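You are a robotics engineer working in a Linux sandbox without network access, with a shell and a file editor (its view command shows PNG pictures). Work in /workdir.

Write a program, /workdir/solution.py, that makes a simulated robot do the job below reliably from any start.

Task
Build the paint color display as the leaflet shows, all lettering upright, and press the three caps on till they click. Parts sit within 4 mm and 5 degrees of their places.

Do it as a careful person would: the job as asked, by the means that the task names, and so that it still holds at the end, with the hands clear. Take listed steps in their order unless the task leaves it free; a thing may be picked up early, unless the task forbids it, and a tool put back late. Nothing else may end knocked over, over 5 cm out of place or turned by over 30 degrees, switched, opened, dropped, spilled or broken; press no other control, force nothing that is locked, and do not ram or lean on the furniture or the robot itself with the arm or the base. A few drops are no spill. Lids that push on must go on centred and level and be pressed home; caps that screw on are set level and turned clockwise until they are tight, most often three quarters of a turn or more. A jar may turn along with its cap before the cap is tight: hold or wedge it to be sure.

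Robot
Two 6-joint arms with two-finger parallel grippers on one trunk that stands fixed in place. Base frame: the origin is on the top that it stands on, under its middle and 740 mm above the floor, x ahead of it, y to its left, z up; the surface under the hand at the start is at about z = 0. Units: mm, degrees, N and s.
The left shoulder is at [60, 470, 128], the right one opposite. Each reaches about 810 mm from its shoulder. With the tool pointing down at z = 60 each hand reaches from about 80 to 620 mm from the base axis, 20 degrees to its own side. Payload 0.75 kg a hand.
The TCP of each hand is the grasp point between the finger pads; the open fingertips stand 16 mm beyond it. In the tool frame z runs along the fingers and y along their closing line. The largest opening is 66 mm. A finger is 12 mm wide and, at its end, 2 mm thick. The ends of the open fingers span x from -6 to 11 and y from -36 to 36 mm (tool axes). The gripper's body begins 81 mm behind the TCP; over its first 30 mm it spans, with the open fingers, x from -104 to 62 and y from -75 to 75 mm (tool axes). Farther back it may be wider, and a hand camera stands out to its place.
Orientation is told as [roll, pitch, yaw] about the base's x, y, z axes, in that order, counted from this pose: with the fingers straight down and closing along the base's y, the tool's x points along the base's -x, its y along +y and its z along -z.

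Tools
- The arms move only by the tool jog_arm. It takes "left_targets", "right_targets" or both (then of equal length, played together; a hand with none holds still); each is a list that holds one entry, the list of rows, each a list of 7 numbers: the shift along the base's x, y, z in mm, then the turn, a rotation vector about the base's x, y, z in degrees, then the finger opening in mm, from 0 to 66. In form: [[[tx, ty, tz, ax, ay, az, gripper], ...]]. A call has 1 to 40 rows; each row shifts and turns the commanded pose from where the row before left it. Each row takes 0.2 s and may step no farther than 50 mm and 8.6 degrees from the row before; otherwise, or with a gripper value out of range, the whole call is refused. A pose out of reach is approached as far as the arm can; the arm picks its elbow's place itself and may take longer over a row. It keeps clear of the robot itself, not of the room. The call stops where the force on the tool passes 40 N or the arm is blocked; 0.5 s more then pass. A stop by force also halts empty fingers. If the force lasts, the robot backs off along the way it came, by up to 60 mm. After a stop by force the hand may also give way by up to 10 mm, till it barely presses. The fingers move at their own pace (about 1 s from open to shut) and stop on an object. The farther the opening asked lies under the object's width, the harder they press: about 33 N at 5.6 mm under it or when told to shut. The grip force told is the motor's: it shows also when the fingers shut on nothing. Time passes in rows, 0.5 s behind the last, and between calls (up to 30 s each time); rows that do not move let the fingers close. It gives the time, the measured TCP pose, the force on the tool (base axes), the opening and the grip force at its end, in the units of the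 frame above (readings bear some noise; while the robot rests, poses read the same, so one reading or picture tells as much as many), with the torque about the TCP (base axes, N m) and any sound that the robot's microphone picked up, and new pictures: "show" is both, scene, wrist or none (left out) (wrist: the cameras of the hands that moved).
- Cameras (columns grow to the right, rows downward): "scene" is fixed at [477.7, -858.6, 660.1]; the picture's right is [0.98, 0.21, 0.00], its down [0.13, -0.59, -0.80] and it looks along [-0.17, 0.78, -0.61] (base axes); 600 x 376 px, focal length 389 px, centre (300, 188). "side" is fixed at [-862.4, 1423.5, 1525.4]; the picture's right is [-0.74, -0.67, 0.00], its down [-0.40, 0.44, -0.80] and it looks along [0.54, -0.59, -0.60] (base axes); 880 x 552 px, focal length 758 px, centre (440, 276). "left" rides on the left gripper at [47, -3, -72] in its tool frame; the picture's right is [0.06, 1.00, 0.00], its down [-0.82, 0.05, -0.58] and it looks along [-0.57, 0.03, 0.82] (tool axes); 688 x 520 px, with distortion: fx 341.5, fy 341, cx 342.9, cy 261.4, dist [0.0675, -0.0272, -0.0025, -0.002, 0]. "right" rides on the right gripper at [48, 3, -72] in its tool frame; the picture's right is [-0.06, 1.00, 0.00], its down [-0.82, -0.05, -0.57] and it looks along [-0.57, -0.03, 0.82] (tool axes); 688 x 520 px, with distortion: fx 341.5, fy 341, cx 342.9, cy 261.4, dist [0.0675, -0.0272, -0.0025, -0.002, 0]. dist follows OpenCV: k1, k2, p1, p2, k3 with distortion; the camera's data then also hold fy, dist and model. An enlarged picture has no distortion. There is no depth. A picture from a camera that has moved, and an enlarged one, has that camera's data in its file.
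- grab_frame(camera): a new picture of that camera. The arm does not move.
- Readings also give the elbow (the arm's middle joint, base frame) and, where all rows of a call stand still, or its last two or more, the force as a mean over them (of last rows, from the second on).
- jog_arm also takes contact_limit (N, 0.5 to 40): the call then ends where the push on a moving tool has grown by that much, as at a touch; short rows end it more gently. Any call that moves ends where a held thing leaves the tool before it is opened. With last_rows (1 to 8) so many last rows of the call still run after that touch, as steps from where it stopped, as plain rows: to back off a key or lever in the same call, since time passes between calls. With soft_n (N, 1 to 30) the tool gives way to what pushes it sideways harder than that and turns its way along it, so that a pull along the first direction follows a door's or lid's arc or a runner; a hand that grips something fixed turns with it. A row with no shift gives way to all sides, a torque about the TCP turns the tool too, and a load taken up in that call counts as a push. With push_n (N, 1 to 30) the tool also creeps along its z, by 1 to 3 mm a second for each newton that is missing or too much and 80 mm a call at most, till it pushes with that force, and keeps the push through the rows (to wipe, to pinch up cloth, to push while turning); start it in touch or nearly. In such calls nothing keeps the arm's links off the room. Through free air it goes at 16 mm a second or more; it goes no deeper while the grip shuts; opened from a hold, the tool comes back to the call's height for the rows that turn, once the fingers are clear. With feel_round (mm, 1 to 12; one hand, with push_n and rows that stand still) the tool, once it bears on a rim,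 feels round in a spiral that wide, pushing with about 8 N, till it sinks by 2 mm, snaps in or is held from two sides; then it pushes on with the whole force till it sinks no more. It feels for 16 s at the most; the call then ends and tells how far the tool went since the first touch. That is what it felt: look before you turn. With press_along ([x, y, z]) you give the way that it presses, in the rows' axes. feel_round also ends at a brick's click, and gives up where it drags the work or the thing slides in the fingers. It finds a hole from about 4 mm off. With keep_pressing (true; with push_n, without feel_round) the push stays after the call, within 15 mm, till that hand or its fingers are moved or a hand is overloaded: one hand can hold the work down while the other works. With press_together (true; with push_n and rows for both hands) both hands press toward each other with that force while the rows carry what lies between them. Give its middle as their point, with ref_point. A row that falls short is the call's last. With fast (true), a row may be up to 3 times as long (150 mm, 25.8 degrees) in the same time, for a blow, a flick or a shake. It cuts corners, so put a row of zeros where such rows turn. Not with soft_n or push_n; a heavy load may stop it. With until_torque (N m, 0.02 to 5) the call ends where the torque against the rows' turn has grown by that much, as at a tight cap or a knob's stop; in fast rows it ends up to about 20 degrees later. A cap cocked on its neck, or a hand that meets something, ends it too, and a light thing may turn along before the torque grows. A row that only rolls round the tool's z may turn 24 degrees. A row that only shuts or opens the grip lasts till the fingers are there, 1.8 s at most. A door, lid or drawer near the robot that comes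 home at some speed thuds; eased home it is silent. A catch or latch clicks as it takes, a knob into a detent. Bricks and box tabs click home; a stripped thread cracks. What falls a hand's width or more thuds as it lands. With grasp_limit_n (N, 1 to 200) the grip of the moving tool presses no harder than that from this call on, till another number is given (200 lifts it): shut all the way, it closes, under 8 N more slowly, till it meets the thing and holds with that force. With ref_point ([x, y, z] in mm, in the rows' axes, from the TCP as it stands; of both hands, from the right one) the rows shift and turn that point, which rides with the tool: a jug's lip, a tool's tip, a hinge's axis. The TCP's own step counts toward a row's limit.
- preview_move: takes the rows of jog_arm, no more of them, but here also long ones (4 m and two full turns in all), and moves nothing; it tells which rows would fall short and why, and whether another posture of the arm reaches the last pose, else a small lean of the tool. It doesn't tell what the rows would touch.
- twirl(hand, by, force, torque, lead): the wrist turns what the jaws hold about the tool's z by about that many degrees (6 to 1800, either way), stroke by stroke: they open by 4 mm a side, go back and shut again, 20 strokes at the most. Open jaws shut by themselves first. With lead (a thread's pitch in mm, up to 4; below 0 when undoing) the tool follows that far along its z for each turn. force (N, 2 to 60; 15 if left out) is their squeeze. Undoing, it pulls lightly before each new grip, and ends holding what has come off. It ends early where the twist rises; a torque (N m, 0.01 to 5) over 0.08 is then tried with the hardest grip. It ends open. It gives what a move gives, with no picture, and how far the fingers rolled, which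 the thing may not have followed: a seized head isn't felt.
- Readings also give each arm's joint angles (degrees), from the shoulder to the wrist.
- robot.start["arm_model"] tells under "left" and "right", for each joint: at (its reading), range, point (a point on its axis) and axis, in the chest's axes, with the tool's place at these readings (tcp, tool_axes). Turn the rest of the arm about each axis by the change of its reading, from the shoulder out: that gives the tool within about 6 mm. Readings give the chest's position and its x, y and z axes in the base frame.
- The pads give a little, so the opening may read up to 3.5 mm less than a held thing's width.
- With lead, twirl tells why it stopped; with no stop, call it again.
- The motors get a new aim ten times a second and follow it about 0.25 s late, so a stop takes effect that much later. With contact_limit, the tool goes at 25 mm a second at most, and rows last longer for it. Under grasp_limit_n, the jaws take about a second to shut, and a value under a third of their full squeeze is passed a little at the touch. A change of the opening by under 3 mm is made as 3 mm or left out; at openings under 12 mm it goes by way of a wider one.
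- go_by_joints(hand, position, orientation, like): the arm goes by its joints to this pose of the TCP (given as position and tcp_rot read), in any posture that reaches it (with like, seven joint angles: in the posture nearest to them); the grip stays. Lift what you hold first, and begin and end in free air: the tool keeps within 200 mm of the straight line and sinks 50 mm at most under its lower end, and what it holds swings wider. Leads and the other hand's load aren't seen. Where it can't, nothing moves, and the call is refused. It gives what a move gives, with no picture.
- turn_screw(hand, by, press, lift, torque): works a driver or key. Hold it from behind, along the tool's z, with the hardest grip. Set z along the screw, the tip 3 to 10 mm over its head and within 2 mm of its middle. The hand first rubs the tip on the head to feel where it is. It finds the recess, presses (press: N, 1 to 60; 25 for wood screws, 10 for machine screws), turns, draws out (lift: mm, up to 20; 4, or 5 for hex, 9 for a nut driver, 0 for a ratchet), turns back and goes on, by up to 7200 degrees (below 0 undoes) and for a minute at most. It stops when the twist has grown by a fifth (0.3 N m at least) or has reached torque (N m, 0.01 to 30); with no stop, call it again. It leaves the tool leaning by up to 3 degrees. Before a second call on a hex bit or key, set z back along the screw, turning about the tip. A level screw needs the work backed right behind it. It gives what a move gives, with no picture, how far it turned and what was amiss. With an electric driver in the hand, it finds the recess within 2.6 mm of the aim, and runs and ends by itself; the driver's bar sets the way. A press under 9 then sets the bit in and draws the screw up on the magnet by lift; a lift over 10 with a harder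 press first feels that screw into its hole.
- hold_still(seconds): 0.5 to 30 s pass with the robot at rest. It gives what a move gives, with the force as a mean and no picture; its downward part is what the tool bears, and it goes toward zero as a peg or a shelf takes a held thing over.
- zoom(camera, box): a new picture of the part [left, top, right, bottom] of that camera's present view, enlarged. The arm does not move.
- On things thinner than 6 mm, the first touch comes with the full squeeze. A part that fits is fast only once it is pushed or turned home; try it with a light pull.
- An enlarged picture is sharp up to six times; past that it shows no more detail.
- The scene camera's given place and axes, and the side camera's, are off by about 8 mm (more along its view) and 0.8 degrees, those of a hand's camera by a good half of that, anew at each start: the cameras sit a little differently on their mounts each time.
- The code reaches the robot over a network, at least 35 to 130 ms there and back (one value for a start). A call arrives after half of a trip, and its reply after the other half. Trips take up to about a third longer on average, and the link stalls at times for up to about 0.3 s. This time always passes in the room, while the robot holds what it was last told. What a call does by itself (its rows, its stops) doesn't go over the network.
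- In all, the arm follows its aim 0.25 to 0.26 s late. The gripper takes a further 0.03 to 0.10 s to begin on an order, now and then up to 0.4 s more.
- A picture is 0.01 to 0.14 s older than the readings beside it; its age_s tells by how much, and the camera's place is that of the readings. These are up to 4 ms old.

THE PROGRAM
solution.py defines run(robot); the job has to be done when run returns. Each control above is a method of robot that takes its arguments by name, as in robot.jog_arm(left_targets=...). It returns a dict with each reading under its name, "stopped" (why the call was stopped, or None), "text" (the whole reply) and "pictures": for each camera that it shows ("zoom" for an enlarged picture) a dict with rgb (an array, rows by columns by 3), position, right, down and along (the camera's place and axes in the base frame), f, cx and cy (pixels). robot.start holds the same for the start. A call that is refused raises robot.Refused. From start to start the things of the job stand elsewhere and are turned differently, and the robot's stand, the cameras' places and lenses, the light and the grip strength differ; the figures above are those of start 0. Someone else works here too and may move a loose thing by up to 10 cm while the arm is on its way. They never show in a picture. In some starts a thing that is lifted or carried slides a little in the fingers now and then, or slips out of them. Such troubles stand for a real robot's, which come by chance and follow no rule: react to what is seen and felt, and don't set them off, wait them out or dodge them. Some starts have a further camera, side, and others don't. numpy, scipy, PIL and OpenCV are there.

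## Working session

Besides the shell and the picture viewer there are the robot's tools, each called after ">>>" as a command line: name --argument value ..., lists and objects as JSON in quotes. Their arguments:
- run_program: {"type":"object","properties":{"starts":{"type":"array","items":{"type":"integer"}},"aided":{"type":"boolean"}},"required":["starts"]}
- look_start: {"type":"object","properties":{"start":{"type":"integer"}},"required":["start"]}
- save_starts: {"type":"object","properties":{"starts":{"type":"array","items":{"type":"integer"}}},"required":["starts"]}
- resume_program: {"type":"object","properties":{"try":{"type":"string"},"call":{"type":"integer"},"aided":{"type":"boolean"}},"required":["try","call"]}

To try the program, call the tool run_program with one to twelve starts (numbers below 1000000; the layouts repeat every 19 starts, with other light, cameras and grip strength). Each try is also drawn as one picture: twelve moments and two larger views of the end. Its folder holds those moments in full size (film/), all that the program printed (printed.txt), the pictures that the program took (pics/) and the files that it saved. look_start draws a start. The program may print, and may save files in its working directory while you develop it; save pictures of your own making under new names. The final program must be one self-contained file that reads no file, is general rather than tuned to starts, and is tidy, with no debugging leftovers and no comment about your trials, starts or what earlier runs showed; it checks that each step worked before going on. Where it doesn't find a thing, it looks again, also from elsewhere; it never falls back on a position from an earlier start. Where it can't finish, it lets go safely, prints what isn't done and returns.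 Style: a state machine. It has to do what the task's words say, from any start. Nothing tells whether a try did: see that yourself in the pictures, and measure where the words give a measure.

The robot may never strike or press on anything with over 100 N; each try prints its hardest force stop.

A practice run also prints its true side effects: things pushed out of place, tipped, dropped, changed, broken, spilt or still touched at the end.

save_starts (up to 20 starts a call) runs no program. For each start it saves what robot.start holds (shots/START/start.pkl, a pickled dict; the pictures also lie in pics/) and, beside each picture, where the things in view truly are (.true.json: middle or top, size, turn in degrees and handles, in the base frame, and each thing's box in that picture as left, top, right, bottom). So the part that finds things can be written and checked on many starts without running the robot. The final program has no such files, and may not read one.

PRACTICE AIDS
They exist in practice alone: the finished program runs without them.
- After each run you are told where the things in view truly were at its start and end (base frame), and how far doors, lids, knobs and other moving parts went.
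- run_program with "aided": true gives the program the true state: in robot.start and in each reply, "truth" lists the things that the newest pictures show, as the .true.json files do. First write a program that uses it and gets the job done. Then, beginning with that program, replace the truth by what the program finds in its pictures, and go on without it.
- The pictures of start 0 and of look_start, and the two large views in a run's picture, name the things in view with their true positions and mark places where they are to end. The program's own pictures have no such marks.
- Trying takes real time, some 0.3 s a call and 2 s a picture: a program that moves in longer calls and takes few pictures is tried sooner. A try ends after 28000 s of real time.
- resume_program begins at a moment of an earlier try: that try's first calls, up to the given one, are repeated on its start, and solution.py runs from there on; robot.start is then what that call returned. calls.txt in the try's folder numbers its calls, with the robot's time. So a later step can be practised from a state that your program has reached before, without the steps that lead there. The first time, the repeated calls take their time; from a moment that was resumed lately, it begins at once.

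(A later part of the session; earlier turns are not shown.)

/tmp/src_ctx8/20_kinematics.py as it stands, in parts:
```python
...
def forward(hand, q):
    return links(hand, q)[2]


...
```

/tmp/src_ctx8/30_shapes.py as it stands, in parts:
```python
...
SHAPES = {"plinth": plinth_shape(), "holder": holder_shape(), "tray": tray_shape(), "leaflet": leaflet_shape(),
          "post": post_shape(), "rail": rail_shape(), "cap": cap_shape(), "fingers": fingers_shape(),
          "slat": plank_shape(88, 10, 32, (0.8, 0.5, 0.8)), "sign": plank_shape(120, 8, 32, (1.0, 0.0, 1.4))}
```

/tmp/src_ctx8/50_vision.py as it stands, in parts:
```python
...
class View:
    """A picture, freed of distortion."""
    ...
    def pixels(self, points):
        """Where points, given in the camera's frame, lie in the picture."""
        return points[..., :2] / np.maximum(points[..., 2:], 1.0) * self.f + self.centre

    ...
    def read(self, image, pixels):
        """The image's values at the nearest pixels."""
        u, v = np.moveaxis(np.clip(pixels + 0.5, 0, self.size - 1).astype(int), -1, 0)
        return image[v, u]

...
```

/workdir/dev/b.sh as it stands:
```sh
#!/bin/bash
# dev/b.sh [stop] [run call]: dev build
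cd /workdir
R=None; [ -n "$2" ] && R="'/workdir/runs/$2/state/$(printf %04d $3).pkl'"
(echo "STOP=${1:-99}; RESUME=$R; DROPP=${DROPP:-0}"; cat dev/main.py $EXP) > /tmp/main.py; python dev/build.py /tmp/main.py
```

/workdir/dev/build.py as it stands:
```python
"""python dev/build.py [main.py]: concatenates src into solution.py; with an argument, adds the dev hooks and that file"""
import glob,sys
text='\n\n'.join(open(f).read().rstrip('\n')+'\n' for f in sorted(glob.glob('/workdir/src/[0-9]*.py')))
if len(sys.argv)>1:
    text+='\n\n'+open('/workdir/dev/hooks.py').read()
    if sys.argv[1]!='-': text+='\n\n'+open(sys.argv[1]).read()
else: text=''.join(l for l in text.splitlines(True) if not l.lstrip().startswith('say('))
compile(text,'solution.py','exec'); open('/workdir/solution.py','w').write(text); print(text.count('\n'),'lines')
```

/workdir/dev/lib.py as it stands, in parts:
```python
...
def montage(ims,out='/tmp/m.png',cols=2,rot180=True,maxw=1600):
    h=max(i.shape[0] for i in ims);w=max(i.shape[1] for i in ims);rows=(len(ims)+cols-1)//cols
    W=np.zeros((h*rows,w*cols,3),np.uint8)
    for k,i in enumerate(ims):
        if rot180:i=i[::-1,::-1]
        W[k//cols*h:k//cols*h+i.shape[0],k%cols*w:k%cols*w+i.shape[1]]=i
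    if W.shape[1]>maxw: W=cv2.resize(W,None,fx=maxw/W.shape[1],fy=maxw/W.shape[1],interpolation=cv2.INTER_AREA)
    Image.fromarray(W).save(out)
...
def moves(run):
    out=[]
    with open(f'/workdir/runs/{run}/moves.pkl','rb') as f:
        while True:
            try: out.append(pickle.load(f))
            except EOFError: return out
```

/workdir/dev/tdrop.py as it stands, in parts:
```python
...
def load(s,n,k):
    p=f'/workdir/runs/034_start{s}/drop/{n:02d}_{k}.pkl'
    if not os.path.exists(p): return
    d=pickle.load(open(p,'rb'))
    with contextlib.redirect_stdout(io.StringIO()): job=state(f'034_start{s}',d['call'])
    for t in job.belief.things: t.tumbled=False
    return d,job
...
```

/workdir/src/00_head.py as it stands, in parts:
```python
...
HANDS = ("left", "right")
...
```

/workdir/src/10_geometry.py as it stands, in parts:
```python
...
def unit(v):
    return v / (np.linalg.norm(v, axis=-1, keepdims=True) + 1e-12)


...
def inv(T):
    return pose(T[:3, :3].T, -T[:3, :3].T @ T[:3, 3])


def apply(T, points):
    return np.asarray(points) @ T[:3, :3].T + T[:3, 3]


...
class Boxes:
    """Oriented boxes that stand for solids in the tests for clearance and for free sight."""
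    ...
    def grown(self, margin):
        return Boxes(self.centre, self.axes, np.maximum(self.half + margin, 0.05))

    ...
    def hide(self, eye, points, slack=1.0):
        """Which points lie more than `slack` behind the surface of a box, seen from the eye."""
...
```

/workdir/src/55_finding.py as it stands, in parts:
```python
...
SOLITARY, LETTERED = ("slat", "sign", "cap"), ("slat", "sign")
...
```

```bash
cd /workdir; grep -hE 'BEFORE|AFTER|AIM|REFOUND|FOUND|Trace|Error|STOPPED|^[a-z]' runs/036_start*/printed.txt | cut -c1-200
```

```text
[73 110s] BEFORE sign [191. -25.   5.] ([189.0, -26.0, 4.0], -102.0, 90)
[85 139s] AIM [204. -74.   4.]
[91 145s] REFOUND sign [203. -71.   2.] t85 nearest ('title sign', [200.0, -71.0, 4.0], 90)
[92 145s] AFTER True [203. -71.   2.] ([200.0, -71.0, 4.0], -102.0, 90)
[93 145s] BEFORE sign [203. -71.   2.] ([200.0, -71.0, 4.0], -102.0, 90)
[105 176s] AIM [188. -96.   5.]
[111 182s] REFOUND sign [189. -92.   5.] t90 nearest ('title sign', [187.0, -93.0, 4.0], 90)
[112 182s] AFTER True [189. -92.   5.] ([187.0, -93.0, 4.0], -102.0, 90)
[113 182s] BEFORE sign [189. -92.   5.] ([187.0, -93.0, 4.0], -102.0, 90)
[125 213s] AIM [215. -78.   4.]
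[131 220s] REFOUND sign [210. -79.   5.] t90 nearest ('title sign', [207.0, -80.0, 4.0], 90)
[132 220s] AFTER True [210. -79.   5.] ([207.0, -80.0, 4.0], -102.0, 90)
```

```bash
cd /workdir; DROPP=0.22 dev/b.sh
```

```text
2674 lines
```

>>> run_program --starts '[27,28,29,30,33,53]' --aided true

```text
start 27: the program ran to its end; ended at 910 s after 425 calls; force stops 0; side effects: none; picture: runs/037_start27/film.png
truly, at the start (base frame, mm): display plinth middle [432.0, 62.0, 17.0], turned -81.0 degrees; title sign middle [458.0, -109.0, 16.0], turned -7.0 degrees; top rail middle [180.0, 254.0, 6.0], turned -120.0 degrees; grooved post middle [414.0, -193.0, 93.0], turned -82.0 degrees; grooved post middle [422.0, -259.0, 93.0], turned -82.0 degrees; grooved post middle [431.0, -324.0, 93.0], turned -82.0 degrees; red sample slat middle [241.0, 16.0, 16.0], turned 143.0 degrees; orange sample slat middle [350.0, 519.0, 16.0], turned 9.0 degrees; yellow sample slat middle [472.0, 303.0, 16.0], turned 68.0 degrees; white sample slat middle [292.0, 424.0, 22.0], turned -90.0 degrees; black sample slat middle [418.0, 424.0, 22.0], turned -90.0 degrees; blue sample slat middle [208.0, 458.0, 16.0], turned -85.0 degrees; green sample slat middle [497.0, 418.0, 16.0], turned -92.0 degrees; pink sample slat middle [292.0, 316.0, 22.0], turned -90.0 degrees; china post cap middle [310.0, -23.0, 12.0], turned -171.0 degrees; china post cap middle [305.0, -385.0, 12.0], turned -56.0 degrees
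truly, at the end (base frame, mm): display plinth middle [432.0, 62.0, 17.0], turned -81.0 degrees; title sign middle [458.0, -109.0, 16.0], turned -7.0 degrees; top rail middle [180.0, 254.0, 6.0], turned -120.0 degrees; grooved post middle [430.0, 163.0, 99.0], turned -81.0 degrees; grooved post middle [462.0, -34.0, 99.0], turned -81.0 degrees; grooved post middle [446.0, 64.0, 99.0], turned -81.0 degrees; red sample slat middle [438.0, 113.0, 50.0], turned -81.0 degrees; orange sample slat middle [350.0, 519.0, 16.0], turned 9.0 degrees; yellow sample slat middle [472.0, 303.0, 16.0], turned 68.0 degrees; white sample slat middle [292.0, 424.0, 22.0], turned -90.0 degrees; black sample slat middle [418.0, 424.0, 22.0], turned -90.0 degrees; blue sample slat middle [208.0, 458.0, 16.0], turned -85.0 degrees; green sample slat middle [497.0, 418.0, 16.0], turned -92.0 degrees; pink sample slat middle [292.0, 316.0, 22.0], turned -90.0 degrees; china post cap middle [310.0, -23.0, 12.0], turned -172.0 degrees; china post cap middle [305.0, -385.0, 12.0], turned -56.0 degrees

start 28: the program ran to its end; ended at 726 s after 297 calls; force stops 0; side effects: none; picture: runs/037_start28/film.png
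truly, at the start (base frame, mm): display plinth middle [257.0, -11.0, 17.0], turned -92.0 degrees; title sign middle [68.0, -245.0, 16.0], turned 103.0 degrees; top rail middle [137.0, -115.0, 6.0], turned 91.0 degrees; grooved post middle [332.0, -216.0, 93.0], turned -70.0 degrees; grooved post middle [355.0, -278.0, 93.0], turned -70.0 degrees; grooved post middle [377.0, -340.0, 93.0], turned -70.0 degrees; red sample slat middle [560.0, 208.0, 16.0], turned -144.0 degrees; orange sample slat middle [263.0, 315.0, 22.0], turned -87.0 degrees; yellow sample slat middle [372.0, 9.0, 16.0], turned -68.0 degrees; white sample slat middle [106.0, 63.0, 16.0], turned -132.0 degrees; black sample slat middle [65.0, 173.0, 16.0], turned 86.0 degrees; blue sample slat middle [291.0, 416.0, 16.0], turned 153.0 degrees; green sample slat middle [386.0, 186.0, 16.0], turned -135.0 degrees; pink sample slat middle [396.0, 342.0, 16.0], turned -52.0 degrees; china post cap middle [471.0, -440.0, 12.0], turned 27.0 degrees; china post cap middle [93.0, -339.0, 12.0], turned 154.0 degrees
truly, at the end (base frame, mm): display plinth middle [257.0, -11.0, 17.0], turned -92.0 degrees; title sign middle [68.0, -245.0, 16.0], turned 103.0 degrees; top rail middle [137.0, -115.0, 6.0], turned 91.0 degrees; grooved post middle [279.0, -93.0, 46.0], turned 2.0 degrees; grooved post middle [274.0, 89.0, 99.0], turned -92.0 degrees; grooved post middle [353.0, 10.0, 34.0], turned 93.0 degrees; red sample slat middle [560.0, 208.0, 16.0], turned -144.0 degrees; orange sample slat middle [263.0, 315.0, 22.0], turned -87.0 degrees; yellow sample slat middle [382.0, 14.0, 5.0], turned -69.0 degrees; white sample slat middle [106.0, 63.0, 16.0], turned -132.0 degrees; black sample slat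 middle [65.0, 173.0, 16.0], turned 86.0 degrees; blue sample slat middle [291.0, 416.0, 16.0], turned 153.0 degrees; green sample slat middle [386.0, 186.0, 16.0], turned -135.0 degrees; pink sample slat middle [396.0, 342.0, 16.0], turned -52.0 degrees; china post cap middle [471.0, -440.0, 12.0], turned 27.0 degrees; china post cap middle [93.0, -339.0, 12.0], turned 154.0 degrees

start 29: the program ran to its end; ended at 2339 s after 1094 calls; force stops 0; side effects: none; picture: runs/037_start29/film.png
truly, at the start (base frame, mm): display plinth middle [380.0, -118.0, 17.0], turned -95.0 degrees; title sign middle [209.0, -170.0, 16.0], turned -168.0 degrees; top rail middle [101.0, -118.0, 6.0], turned -86.0 degrees; grooved post middle [358.0, -313.0, 93.0], turned -98.0 degrees; grooved post middle [349.0, -379.0, 93.0], turned -98.0 degrees; grooved post middle [339.0, -444.0, 93.0], turned -98.0 degrees; red sample slat middle [244.0, -4.0, 16.0], turned 79.0 degrees; orange sample slat middle [560.0, 207.0, 16.0], turned -156.0 degrees; yellow sample slat middle [531.0, 142.0, 16.0], turned -25.0 degrees; white sample slat middle [131.0, 277.0, 16.0], turned -119.0 degrees; black sample slat middle [368.0, 274.0, 22.0], turned -90.0 degrees; blue sample slat middle [374.0, 89.0, 16.0], turned 1.0 degrees; green sample slat middle [428.0, 147.0, 16.0], turned 136.0 degrees; pink sample slat middle [103.0, 132.0, 16.0], turned 76.0 degrees; china post cap middle [214.0, -300.0, 12.0], turned 16.0 degrees; china post cap middle [421.0, -412.0, 12.0], turned 56.0 degrees
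truly, at the end (base frame, mm): display plinth middle [380.0, -117.0, 17.0], turned -95.0 degrees; title sign middle [348.0, -114.0, 38.0], turned 85.0 degrees; top rail middle [394.0, -119.0, 170.0], turned 85.0 degrees; grooved post middle [394.0, -118.0, 99.0], turned -94.0 degrees; grooved post middle [402.0, -19.0, 99.0], turned -94.0 degrees; grooved post middle [386.0, -218.0, 99.0], turned 85.0 degrees; red sample slat middle [398.0, -69.0, 50.0], turned -95.0 degrees; orange sample slat middle [398.0, -68.0, 82.0], turned 85.0 degrees; yellow sample slat middle [398.0, -68.0, 114.0], turned -95.0 degrees; white sample slat middle [398.0, -68.0, 146.0], turned 85.0 degrees; black sample slat middle [390.0, -168.0, 50.0], turned 85.0 degrees; blue sample slat middle [390.0, -168.0, 82.0], turned 85.0 degrees; green sample slat middle [390.0, -168.0, 114.0], turned -95.0 degrees; pink sample slat middle [390.0, -167.0, 146.0], turned 85.0 degrees; china post cap middle [402.0, -19.0, 188.0], turned 146.0 degrees; china post cap middle [394.0, -118.0, 188.0], turned -153.0 degrees

start 30: the program ran to its end; ended at 1016 s after 466 calls; force stops 0; side effects: none; picture: runs/037_start30/film.png
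truly, at the start (base frame, mm): display plinth middle [340.0, 33.0, 17.0], turned -83.0 degrees; title sign middle [508.0, -272.0, 16.0], turned 96.0 degrees; top rail middle [223.0, 45.0, 6.0], turned 87.0 degrees; grooved post middle [426.0, -185.0, 93.0], turned -94.0 degrees; grooved post middle [422.0, -251.0, 93.0], turned -94.0 degrees; grooved post middle [418.0, -317.0, 93.0], turned -94.0 degrees; red sample slat middle [143.0, 139.0, 16.0], turned -98.0 degrees; orange sample slat middle [376.0, 424.0, 22.0], turned -90.0 degrees; yellow sample slat middle [365.0, 559.0, 16.0], turned -120.0 degrees; white sample slat middle [64.0, 169.0, 16.0], turned -8.0 degrees; black sample slat middle [503.0, 503.0, 16.0], turned -73.0 degrees; blue sample slat middle [445.0, 165.0, 16.0], turned 80.0 degrees; green sample slat middle [192.0, 355.0, 16.0], turned 72.0 degrees; pink sample slat middle [569.0, 312.0, 16.0], turned 125.0 degrees; china post cap middle [173.0, -97.0, 12.0], turned -3.0 degrees; china post cap middle [240.0, -226.0, 12.0], turned 176.0 degrees
truly, at the end (base frame, mm): display plinth middle [340.0, 33.0, 17.0], turned -83.0 degrees; title sign middle [508.0, -272.0, 16.0], turned 96.0 degrees; top rail middle [223.0, 45.0, 6.0], turned 87.0 degrees; grooved post middle [354.0, 35.0, 99.0], turned -83.0 degrees; grooved post middle [366.0, -64.0, 99.0], turned -83.0 degrees; grooved post middle [341.0, 134.0, 99.0], turned -83.0 degrees; red sample slat middle [268.0, -11.0, 5.0], turned -81.0 degrees; orange sample slat middle [376.0, 424.0, 22.0], turned -90.0 degrees; yellow sample slat middle [365.0, 559.0, 16.0], turned -120.0 degrees; white sample slat middle [64.0, 169.0, 16.0], turned -8.0 degrees; black sample slat middle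 [503.0, 503.0, 16.0], turned -73.0 degrees; blue sample slat middle [445.0, 165.0, 16.0], turned 80.0 degrees; green sample slat middle [192.0, 355.0, 16.0], turned 72.0 degrees; pink sample slat middle [569.0, 312.0, 16.0], turned 125.0 degrees; china post cap middle [173.0, -97.0, 12.0], turned -3.0 degrees; china post cap middle [240.0, -226.0, 12.0], turned 176.0 degrees

start 33: the program ran to its end; ended at 1235 s after 609 calls; force stops 0; side effects: none; picture: runs/037_start33/film.png
truly, at the start (base frame, mm): display plinth middle [355.0, 70.0, 17.0], turned -90.0 degrees; title sign middle [268.0, -219.0, 16.0], turned -173.0 degrees; top rail middle [145.0, 51.0, 6.0], turned -68.0 degrees; grooved post middle [466.0, -177.0, 93.0], turned -79.0 degrees; grooved post middle [478.0, -242.0, 93.0], turned -79.0 degrees; grooved post middle [490.0, -307.0, 93.0], turned -79.0 degrees; red sample slat middle [334.0, 316.0, 22.0], turned -90.0 degrees; orange sample slat middle [540.0, 509.0, 16.0], turned 165.0 degrees; yellow sample slat middle [474.0, 370.0, 16.0], turned 75.0 degrees; white sample slat middle [225.0, 430.0, 16.0], turned -92.0 degrees; black sample slat middle [470.0, 118.0, 16.0], turned 40.0 degrees; blue sample slat middle [476.0, 244.0, 16.0], turned -99.0 degrees; green sample slat middle [546.0, 365.0, 16.0], turned 108.0 degrees; pink sample slat middle [183.0, 301.0, 16.0], turned 86.0 degrees; china post cap middle [447.0, -44.0, 12.0], turned 118.0 degrees; china post cap middle [220.0, -363.0, 12.0], turned 40.0 degrees
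truly, at the end (base frame, mm): display plinth middle [360.0, 70.0, 17.0], turned -89.0 degrees; title sign middle [268.0, -219.0, 16.0], turned -173.0 degrees; top rail middle [145.0, 51.0, 6.0], turned -68.0 degrees; grooved post middle [374.0, 70.0, 99.0], turned -89.0 degrees; grooved post middle [372.0, 170.0, 99.0], turned -89.0 degrees; grooved post middle [455.0, 42.0, 30.0], turned -122.0 degrees; red sample slat middle [334.0, 316.0, 22.0], turned -90.0 degrees; orange sample slat middle [540.0, 509.0, 16.0], turned 165.0 degrees; yellow sample slat middle [474.0, 370.0, 16.0], turned 75.0 degrees; white sample slat middle [225.0, 430.0, 16.0], turned -92.0 degrees; black sample slat middle [475.0, 112.0, 5.0], turned 33.0 degrees; blue sample slat middle [476.0, 244.0, 16.0], turned -99.0 degrees; green sample slat middle [546.0, 365.0, 16.0], turned 108.0 degrees; pink sample slat middle [183.0, 301.0, 16.0], turned 86.0 degrees; china post cap middle [447.0, -44.0, 12.0], turned 118.0 degrees; china post cap middle [220.0, -363.0, 12.0], turned 40.0 degrees

start 53: the program ran to its end; ended at 538 s after 257 calls; force stops 0; side effects: none; picture: runs/037_start53/film.png
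truly, at the start (base frame, mm): display plinth middle [216.0, -173.0, 17.0], turned -66.0 degrees; title sign middle [476.0, -85.0, 16.0], turned 65.0 degrees; top rail middle [181.0, 108.0, 6.0], turned 84.0 degrees; grooved post middle [430.0, -225.0, 93.0], turned -94.0 degrees; grooved post middle [426.0, -291.0, 93.0], turned -94.0 degrees; grooved post middle [422.0, -357.0, 93.0], turned -94.0 degrees; red sample slat middle [376.0, 135.0, 5.0], turned 175.0 degrees; orange sample slat middle [179.0, 337.0, 16.0], turned -16.0 degrees; yellow sample slat middle [274.0, 144.0, 16.0], turned 129.0 degrees; white sample slat middle [374.0, 450.0, 16.0], turned -40.0 degrees; black sample slat middle [484.0, 191.0, 16.0], turned 179.0 degrees; blue sample slat middle [394.0, 68.0, 16.0], turned 106.0 degrees; green sample slat middle [473.0, 371.0, 16.0], turned -85.0 degrees; pink sample slat middle [269.0, 35.0, 16.0], turned -67.0 degrees; china post cap middle [286.0, -398.0, 12.0], turned 179.0 degrees; china post cap middle [185.0, -367.0, 12.0], turned -122.0 degrees
truly, at the end (base frame, mm): display plinth middle [216.0, -173.0, 17.0], turned -66.0 degrees; title sign middle [476.0, -85.0, 16.0], turned 65.0 degrees; top rail middle [181.0, 108.0, 6.0], turned 84.0 degrees; grooved post middle [188.0, -76.0, 99.0], turned 114.0 degrees; grooved post middle [229.0, -168.0, 99.0], turned -66.0 degrees; grooved post middle [279.0, -369.0, 22.0], turned 96.0 degrees; red sample slat middle [376.0, 135.0, 5.0], turned 175.0 degrees; orange sample slat middle [179.0, 337.0, 16.0], turned -16.0 degrees; yellow sample slat middle [274.0, 144.0, 16.0], turned 129.0 degrees; white sample slat middle [374.0, 450.0, 16.0], turned -40.0 degrees; black sample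 slat middle [484.0, 191.0, 16.0], turned 179.0 degrees; blue sample slat middle [394.0, 68.0, 16.0], turned 106.0 degrees; green sample slat middle [473.0, 371.0, 16.0], turned -85.0 degrees; pink sample slat middle [269.0, 35.0, 16.0], turned -67.0 degrees; china post cap middle [286.0, -399.0, 12.0], turned 180.0 degrees; china post cap middle [184.0, -366.0, 12.0], turned -122.0 degrees
```

```bash
cd /workdir; for s in 27 28 30 53; do echo "== $s"; grep -hE 'DROP|REFOUND|Trace|Error|STOPPED|STATE (drag|search|pick|hand_over|set_down|let_go)|^[a-z]' runs/037_start$s/printed.txt | sed -E 's/ cpu [0-9]+//; s/ [0-9]+s\]/]/; s/STATE //' | awk '/DROP/{f=1} f' | cut -c1-130 | head -32; done
```

```text
== 27
[211] DROP red [330.  29. 150.]
test drop
the red has slipped out
[217] search 3 red
[223] REFOUND red [347. -61.   3.] t89 nearest ('red sample slat', [346.0, -63.0, 5.0], 90)
[224] pick 3 red red 3.4 REx-15p0 seat 
[231] pick 3 red red 2.3 REx0p15 seat 
[279] pick 4 black black 4.2 Rx-20p24 air LEx15p15
[286] pick 4 black black 4.2 Rx-20p24 air LEx15p15
the fingers missed the black
[298] pick 4 black black 4.5 Rx20p24 air LEx-15p15
[303] pick 4 black black 5.2 Rx-20p24 air LEx15p15
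the black is not where it was
[315] search 4 black
[333] REFOUND black [ 659. -563.   22.] t24 nearest ('china post cap', [305.0, -385.0, 12.0], 0)
[337] pick 4 black black 4.7 Rx10p48 seat 
the black is not where it was
[353] search 4 black
[363] REFOUND black [ 666. -563.   16.] t7 nearest ('china post cap', [305.0, -385.0, 12.0], 0)
[367] pick 4 black black 4.2 Rx30p24 air LEx-15p0
the black is not where it was
[379] search 4 black
[389] REFOUND black [ 615. -563.   21.] t7 nearest ('china post cap', [305.0, -385.0, 12.0], 0)
[391] pick 4 black black 5.0 Rx20p36 air LEx-15p0
the black is not where it was
[403] search 4 black
[410] REFOUND black [ 508. -549.   27.] t3 nearest ('china post cap', [305.0, -385.0, 12.0], 0)
[410] pick 4 black black 4.9 Rx-20p60 seat 
the black is not where it was
[423] let_go 4 black
not done: black, orange, blue, yellow, green, white, pink, rail, cap, cap, cap, sign
== 28
[82] DROP post [328. -49. 161.]
test drop
the post has slipped out
[88] search 0 post
[102] REFOUND post [242. -43.  47.] t90 nearest ('grooved post', [245.0, -44.0, 46.0], 90)
[102] pick 0 post post 0.3 Rx0p30 seat 
[139] pick 1 post post 0.1 Rx0p15 seat 
[150] DROP post [245.  -3. 193.]
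test drop
the post has slipped out
[156] search 1 post
[165] REFOUND post [214.  43.  35.] t90 nearest ('display plinth', [257.0, -11.0, 17.0], 0)
[165] pick 1 post post 3.0 Rx0p75skew seat 
the post is not in its place
[240] drag 1 post
no way to move the post
[244] drag 1 post
the left arm stopped: left hand out of reach, approached as far as the arm can
[245] drag 1 post
[249] REFOUND post [251.  87.  87.] t0 nearest ('grooved post', [274.0, 89.0, 99.0], 0)
no way to move the post
[250] pick 1 post post 1.8 Lx0p15skew seat 
the post is not where it was
[263] drag 1 post
[270] REFOUND post [140. -64.  21.] t89 nearest ('top rail', [137.0, -115.0, 6.0], 0)
no way to move the post
[271] pick 1 post post 4.1 Rx0p90 air Lx0p15
[276] drag 1 post
[280] drag 1 post
no way to move the post
[284] pick 1 post post 3.7 Rx0p45skew seat 
[293] let_go 1 post
== 30
[122] DROP post [396. -36. 143.]
test drop
the post does not go down
the post did not enter
[260] pick 2 post post 0.1 Rx0p15 seat 
[292] pick 3 red red 1.3 Lx10p12 seat 
[304] DROP red [336. 105. 271.]
test drop
the red has slipped out
[311] search 3 red
[333] REFOUND red [266.  40.   4.] t88 nearest ('red sample slat', [265.0, 35.0, 5.0], 90)
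[338] drag 3 red
[351] search 3 red
[357] REFOUND red [266.  33.   5.] t87 nearest ('red sample slat', [266.0, 29.0, 5.0], 90)
[357] drag 3 red
[369] search 3 red
[375] REFOUND red [267.  26.   5.] t87 nearest ('red sample slat', [267.0, 21.0, 5.0], 90)
[375] drag 3 red
[389] search 3 red
[398] REFOUND red [268.  17.   5.] t87 nearest ('red sample slat', [268.0, 12.0, 5.0], 90)
[398] drag 3 red
[413] search 3 red
[419] REFOUND red [267.   9.   2.] t91 nearest ('red sample slat', [267.0, 5.0, 5.0], 90)
[419] drag 3 red
[435] search 3 red
[439] REFOUND red [268.   1.   4.] t90 nearest ('red sample slat', [267.0, -3.0, 5.0], 90)
[439] drag 3 red
[455] search 3 red
[460] REFOUND red [267.  -8.   4.] t90 nearest ('red sample slat', [268.0, -11.0, 5.0], 90)
[460] let_go 3 red
not done: red, black, orange, blue, yellow, green, white, pink, rail, cap, cap, cap, sign
== 53
[179] DROP post [ 397. -333.  175.]
test drop
the post has slipped out
[185] search 2 post
[193] REFOUND post [ 311. -176.   51.] t89 nearest ('grooved post', [229.0, -168.0, 99.0], 0)
[193] pick 2 post post 0.3 Rx0p30 seat 
the post is not where it was
[208] search 2 post
[217] REFOUND post [ 210. -208.   40.] t89 nearest ('display plinth', [216.0, -173.0, 17.0], 0)
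[217] drag 2 post
no way to move the post
[221] drag 2 post
no way to move the post
[229] drag 2 post
no way to move the post
[233] drag 2 post
no way to move the post
[237] drag 2 post
no way to move the post
[241] drag 2 post
no way to move the post
[249] drag 2 post
no way to move the post
[253] let_go 2 post
not done: post, red, black, orange, blue, yellow, green, white, pink, rail, cap, cap, cap, sign
```

```bash
cd /workdir; for s in 33 29; do echo "== $s"; grep -hE 'DROP|REFOUND|Trace|Error|STOPPED|STATE (drag|search|hand_over|set_down|let_go)|^[a-z]' runs/037_start$s/printed.txt | grep -v 'test drop\|slipped out' | sed -E 's/ cpu [0-9]+//; s/ [0-9]+s\]/]/; s/STATE //' | awk '/DROP/{f=1} f' | cut -c1-120 | head -30; done; grep -h 'black:' runs/037_start27/printed.txt | sed -E 's/ !?(plinth|tray|holder|leaflet|post|cap|sign|rail|red|orange|blue|yellow|green|white|pink|left|right):[^ ]*//g' | cut -c1-90 | head -14
```

```text
== 33
[84] DROP post [ 489. -310.  136.]
the post is not seen over its place
the post is not seen over its place
the post is not seen over its place
the post is not in its place
[204] search 0 post
[210] REFOUND post [148.  83.  29.] t88 nearest ('top rail', [145.0, 51.0, 6.0], 0)
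the post does not come into line
the post did not enter
the post does not come into line
[419] drag 2 post
the post is not where it was
[428] search 2 post
[431] REFOUND post [164.  19.  20.] t88 nearest ('top rail', [145.0, 51.0, 6.0], 0)
the fingers missed the post
the fingers missed the post
the fingers missed the post
the fingers missed the post
the fingers missed the post
[579] drag 2 post
[592] search 2 post
[597] REFOUND post [-94.  63.  91.] t0 nearest ('top rail', [145.0, 51.0, 6.0], 0)
[597] drag 2 post
the post is not where it was
[605] let_go 2 post
not done: post, red, black, orange, blue, yellow, green, white, pink, rail, cap, cap, cap, sign
== 29
[169] DROP post [ 377. -260.  142.]
[174] search 2 post
[179] REFOUND post [ 416. -379.   12.] t90 nearest ('grooved post', [419.0, -379.0, 11.0], 90)
[179] drag 2 post
[191] search 2 post
[196] REFOUND post [ 417. -356.   12.] t90 nearest ('grooved post', [420.0, -355.0, 11.0], 90)
[282] set_down 4 black black 2.8 Lx-9p0 table Rx-10p12
[305] DROP black [ 360. -190.  294.]
[311] search 4 black
[321] REFOUND black [ 375. -177.   38.] t92 nearest ('black sample slat', [380.0, -177.0, 39.0], 90)
[321] drag 4 black
[336] search 4 black
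[342] REFOUND black [ 372. -177.   35.] t95 nearest ('black sample slat', [374.0, -174.0, 39.0], 90)
[342] drag 4 black
[354] search 4 black
[360] REFOUND black [ 365. -174.   37.] t94 nearest ('black sample slat', [369.0, -172.0, 39.0], 90)
[360] drag 4 black
[374] search 4 black
[386] REFOUND black [ 357. -177.   39.] t90 nearest ('black sample slat', [360.0, -176.0, 39.0], 90)
[404] hand_over 4 black black 4.4 REx-30p29 air LEx0p30
the orange has slid in the fingers
[486] set_down 5 orange orange 2.4 Lx-14p34 table Rx-10p12
[639] set_down 8 green green 1.5 Lx1p1 table Rx-10p12
[754] set_down 10 pink pink 1.5 Lx2p13 table Rx0p0
[863] DROP cap [ 307. -257.  198.]
[869] search 12 cap
[887] REFOUND cap [ 418. -398.   18.] t90 nearest ('china post cap', [426.0, -415.0, 12.0], 0)
the cap is not where it was
[968] search 14 cap
[984] REFOUND cap [  19. -161.   11.] t0 nearest ('title sign', [209.0, -170.0, 16.0], 0)
[39 58s]   pic36 right f1025 black:0.50/2.6/3.7mm
[72 112s]   pic71 scene f516 !black:0.29/0.6/3.9mm !black:0.29/0.5/3.1mm
[77 131s]   pic76 left f342 !black:0.30/0.4/2.2mm !black:0.30/0.3/1.9mm
[223 406s]   pic222 left f342 !black:0.29/0.1/0.9mm !black:0.29/0.1/0.8mm
[285 563s]   pic284 right f342 !black:0.46/1.6/2.4mm black:0.84/2.7/31.6mm
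[286 563s]   pic286 right f549 black:0.87/0.9/1.2mm
[290 578s]   pic289 right f342 black:0.58/1.5/0.9mm
[297 590s]   pic291 right f634 black:0.57/1.2/4.4mm
[303 609s]   pic302 right f342 black:0.48/1.0/1.6mm black:0.87/1.8/43.5mm
[303 609s]   pic303 right f612 black:0.85/0.4/0.7mm
[307 626s]   pic306 right f342 !black:0.36/2.1/3.5mm !black:0.32/3.3/3.8mm
[310 635s]   pic307 right f632 !black:0.41/0.8/4.2mm
[311 635s]   pic310 right f342 !black:0.38/1.1/4.9mm !black:0.38/1.1/4.9mm
[314 640s]   pic311 right f1103 !black:0.31/0.7/1.9mm
```

```bash
cd /workdir; cat > /tmp/t.py <<'EOF'
exec(open('/workdir/dev/lib.py').read())
import os
def near(r,n):
    fs=sorted(glob.glob(f'/workdir/runs/{r}/ov/*.jpg')); return [f for f in fs if int(f[-8:-4])<=n][-1]
L=[(sys.argv[1]+'_start'+a.split(':')[0],int(a.split(':')[1])) for a in sys.argv[2:]]
montage([np.array(Image.open(near(r,n))) for r,n in L],cols=3 if len(L)>4 else 2,rot180=False,maxw=1500)
EOF
cp /tmp/t.py dev/ovs.py; python dev/ovs.py 037 27:36 27:286 27:333 53:192 53:216 28:164 33:209 33:430 29:887
```

```text
(no output)
```

View /tmp/m.png

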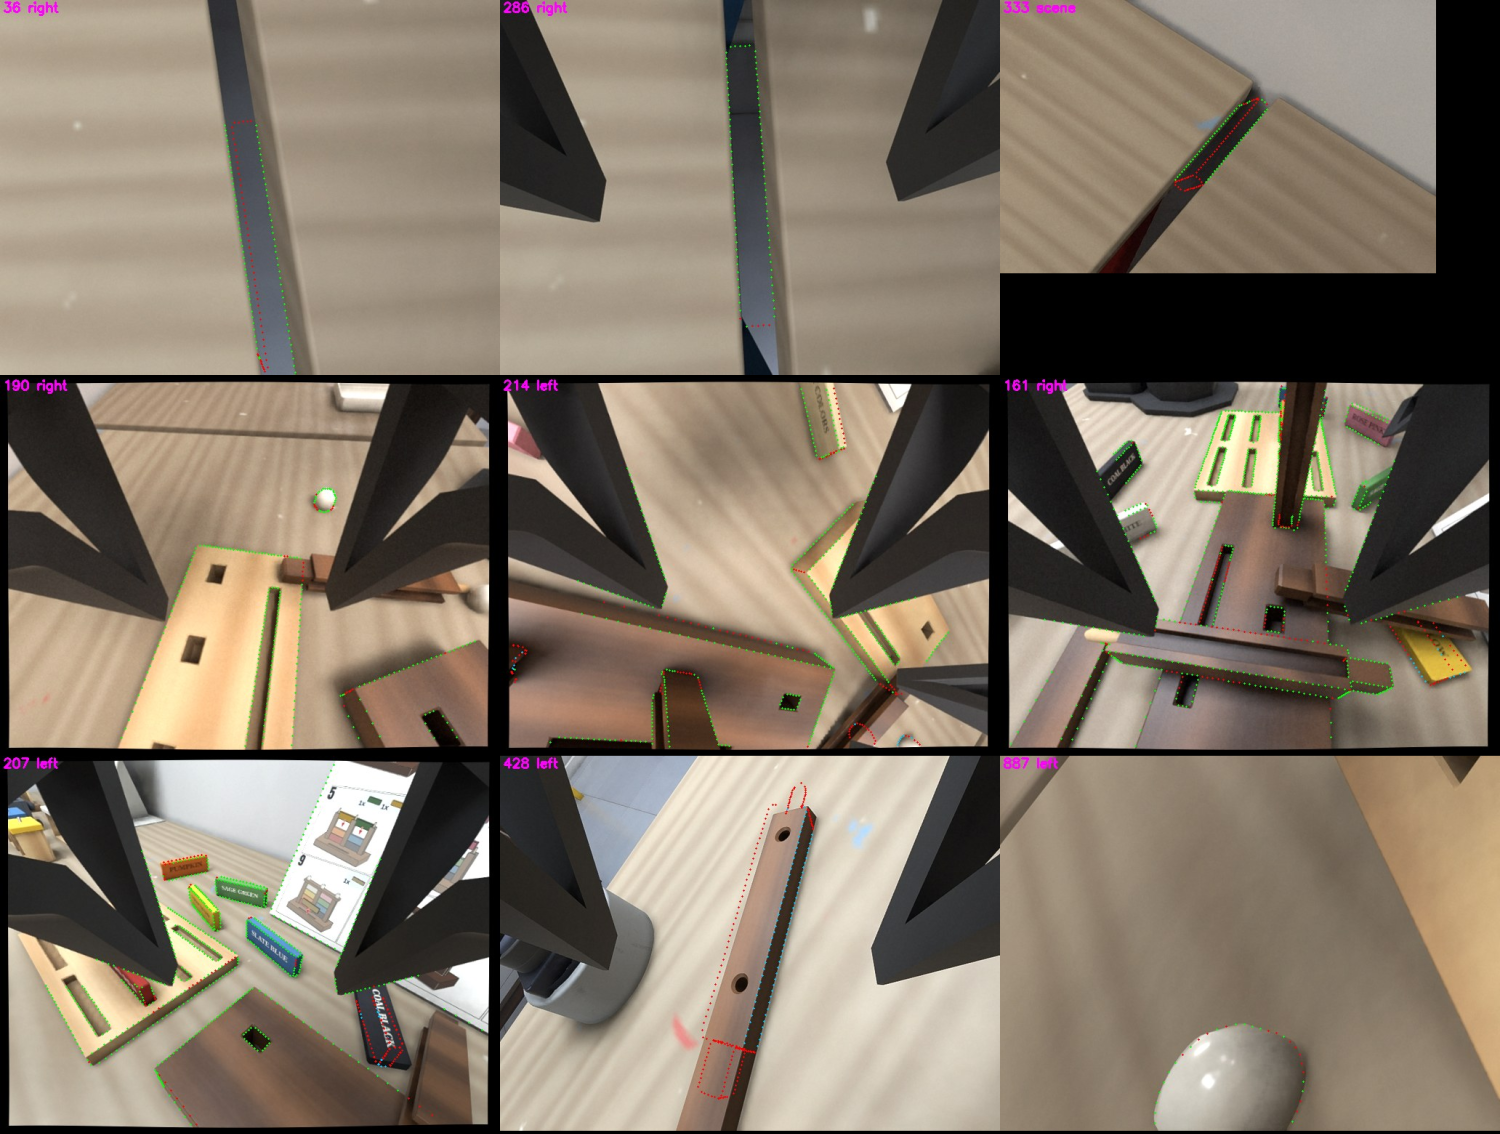

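```bash
cd /workdir; cat > /tmp/t.py <<'EOF'
exec(open('/workdir/dev/lib.py').read())
rows=[]
for d in sorted(glob.glob('/workdir/runs/03[37]_start*')):
    for p in sorted(glob.glob(d+'/raw/00[0-7]?.pkl'))+(sorted(glob.glob(d+'/raw/0[23]??.pkl')) if 'start27' in d else []):
        cam,f,c,jpg,raw=pickle.load(open(p,'rb')); raw=[r for r in raw if r[1] in LETTERED and r[4]]
        if not raw or cam not in HANDS: continue
        v=View(cam,dict(rgb=cv2.imdecode(jpg,1),f=f,cx=c[0],cy=c[1]))
        for name,kind,T,sup,ok,scr in raw:
            eye=inv(T)[:3,3]; x,z=np.meshgrid(np.arange(-32,32,.4),[-6,-5,-4,-3,3,4,5,6])
            pts=apply(T,np.c_[x.ravel(),np.full(x.size,np.sign(eye[1])*SHAPES[kind].size[1]/2),z.ravel()]); px=v.pixels(pts)
            us=(v.read(v.valid,px)&~Boxes(*scr).grown(2.5).hide(np.zeros(3),pts,5.)).reshape(x.shape); 
            t=cv2.remap(v.tones,px.reshape(*x.shape,2).astype(np.float32),None,1).mean(2); e=np.diff(t)**2; u=us[:,1:]&us[:,:-1]
            E=[e[k][u[k]].mean() if u[k].sum()>100 else np.nan for k in(slice(0,4),slice(4,8))]
            rows.append((d[-2:],p[-8:-4],name,abs(unit(eye)[1]),f/np.linalg.norm(eye),*E,u.all(0).mean()))
for lo,hi in((0,.15),(.15,.25),(.25,.4),(.4,1)):
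    R=[r for r in rows if lo<=r[3]<hi and not(r[0]=='27' and r[2]=='black')]
    up=np.array([r[6] for r in R]); low=np.array([r[5] for r in R]); print(lo,hi,len(R),'upper',np.nanpercentile(up,[2,10,25,50,90]).round(3).tolist(),'lower',np.nanpercentile(low,[10,50,90]).round(3).tolist(),'usable',np.mean([r[7]>.3 for r in R]))
print([(r[0],r[1],r[2],*np.round(r[3:],3).tolist()) for r in rows if r[3]>.4 and r[6]<.03][:12])
print([(r[1],*np.round(r[3:],3).tolist()) for r in rows if r[0]=='27' and r[2]=='black'])
for run in('037_start30','037_start29','036_start54'):
    for e in [e for e in moves(run) if 'drag' in e['why'] and e['opt']][:3]:
        h=e['hand']; F=lambda q:forward(h,q)[:3,3]
        print(run,e['call'],h,len(e['aims']),'asked',np.round(F(e['aims'][-1])-F(e['aim0'])),'went',np.round(F(e['q1'])-F(e['q0'])),'toolz',forward(h,e['q0'])[:3,2],'tooly',forward(h,e['q0'])[:3,1],e['force'])
EOF
python /tmp/t.py
```

```text
0 0.15 46 upper [0.002, 0.007, 0.018, 0.042, 0.548] lower [0.003, 0.013, 0.217] usable 0.8695652173913043
0.15 0.25 16 upper [0.037, 0.071, 0.094, 0.445, 1.064] lower [0.002, 0.009, 0.017] usable 0.9375
0.25 0.4 17 upper [0.158, 0.172, 0.217, 0.467, 1.049] lower [0.001, 0.003, 0.008] usable 1.0
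0.4 1 58 upper [0.001, 0.309, 0.665, 1.047, 2.244] lower [0.001, 0.003, 0.007] usable 0.9137931034482759
[('50', '0012', 'yellow', 0.787, 3.503, 1.687, 0.001, 0.887), ('27', '0223', 'red', 0.743, 4.334, 2.079, 0.001, 1.0), ('27', '0231', 'red', 0.956, 3.947, 2.452, 0.001, 1.0), ('53', '0021', 'red', 0.651, 3.576, 1.787, 0.003, 0.673)]
[('0036', 0.094, 2.895, 0.001, 0.001, 1.0), ('0286', 0.005, 3.844, 0.005, 0.007, 1.0), ('0291', 0.011, 3.8, 0.001, 0.002, 1.0), ('0303', 0.033, 4.035, 0.004, 0.004, 0.761), ('0371', 0.058, 3.728, 0.001, 0.002, 1.0), ('0395', 0.039, 4.538, 0.005, 0.006, 0.66)]
037_start30 350 left 21 asked [  0. -30.   0.] went [  1. -27.  -1.] toolz [ 0.01 -0.03 -1.  ] tooly [ 0.22 -0.97  0.03] [-2.0, 6.1, 4.3]
037_start30 368 left 21 asked [ -0. -30.   0.] went [  2. -28.  -0.] toolz [ 0.02 -0.02 -1.  ] tooly [ 0.22 -0.98  0.02] [-2.1, 5.7, 4.1]
037_start30 388 left 21 asked [  0. -30.  -0.] went [  3. -29.  -0.] toolz [ 0.01 -0.02 -1.  ] tooly [ 0.22 -0.98  0.02] [-2.3, 5.7, 4.2]
037_start29 190 right 21 asked [-0. 30.  0.] went [ 1. 27. -0.] toolz [ 0.01  0.   -1.  ] tooly [0.03 1.   0.  ] [-3.6, -3.8, 3.0]
037_start29 335 right 21 asked [-29.   8.  -0.] went [-27.   9.  -6.] toolz [ 0.48 -0.1  -0.87] tooly [-0.28 -0.96 -0.04] [1.9, 1.9, -0.2]
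037_start29 353 right 21 asked [-29.   8.   0.] went [-26.   8.  -5.] toolz [ 0.48 -0.09 -0.87] tooly [-0.27 -0.96 -0.05] [0.9, 2.7, -0.1]
036_start54 84 right 26 asked [ 13. -48.   0.] went [ 11. -45.  -0.] toolz [-0.04 -0.01 -1.  ] tooly [ 0.03  1.   -0.01] [0.6, 5.1, 4.7]
036_start54 104 right 21 asked [-15. -26.   0.] went [-13. -22.  -0.] toolz [-0.03 -0.01 -1.  ] tooly [ 0.03  1.   -0.02] [2.7, 5.9, 4.6]
036_start54 124 right 21 asked [26. 15.  0.] went [22. 14. -0.] toolz [-0.04 -0.   -1.  ] tooly [ 0.04  1.   -0.01] [-2.7, -4.5, 4.9]
```

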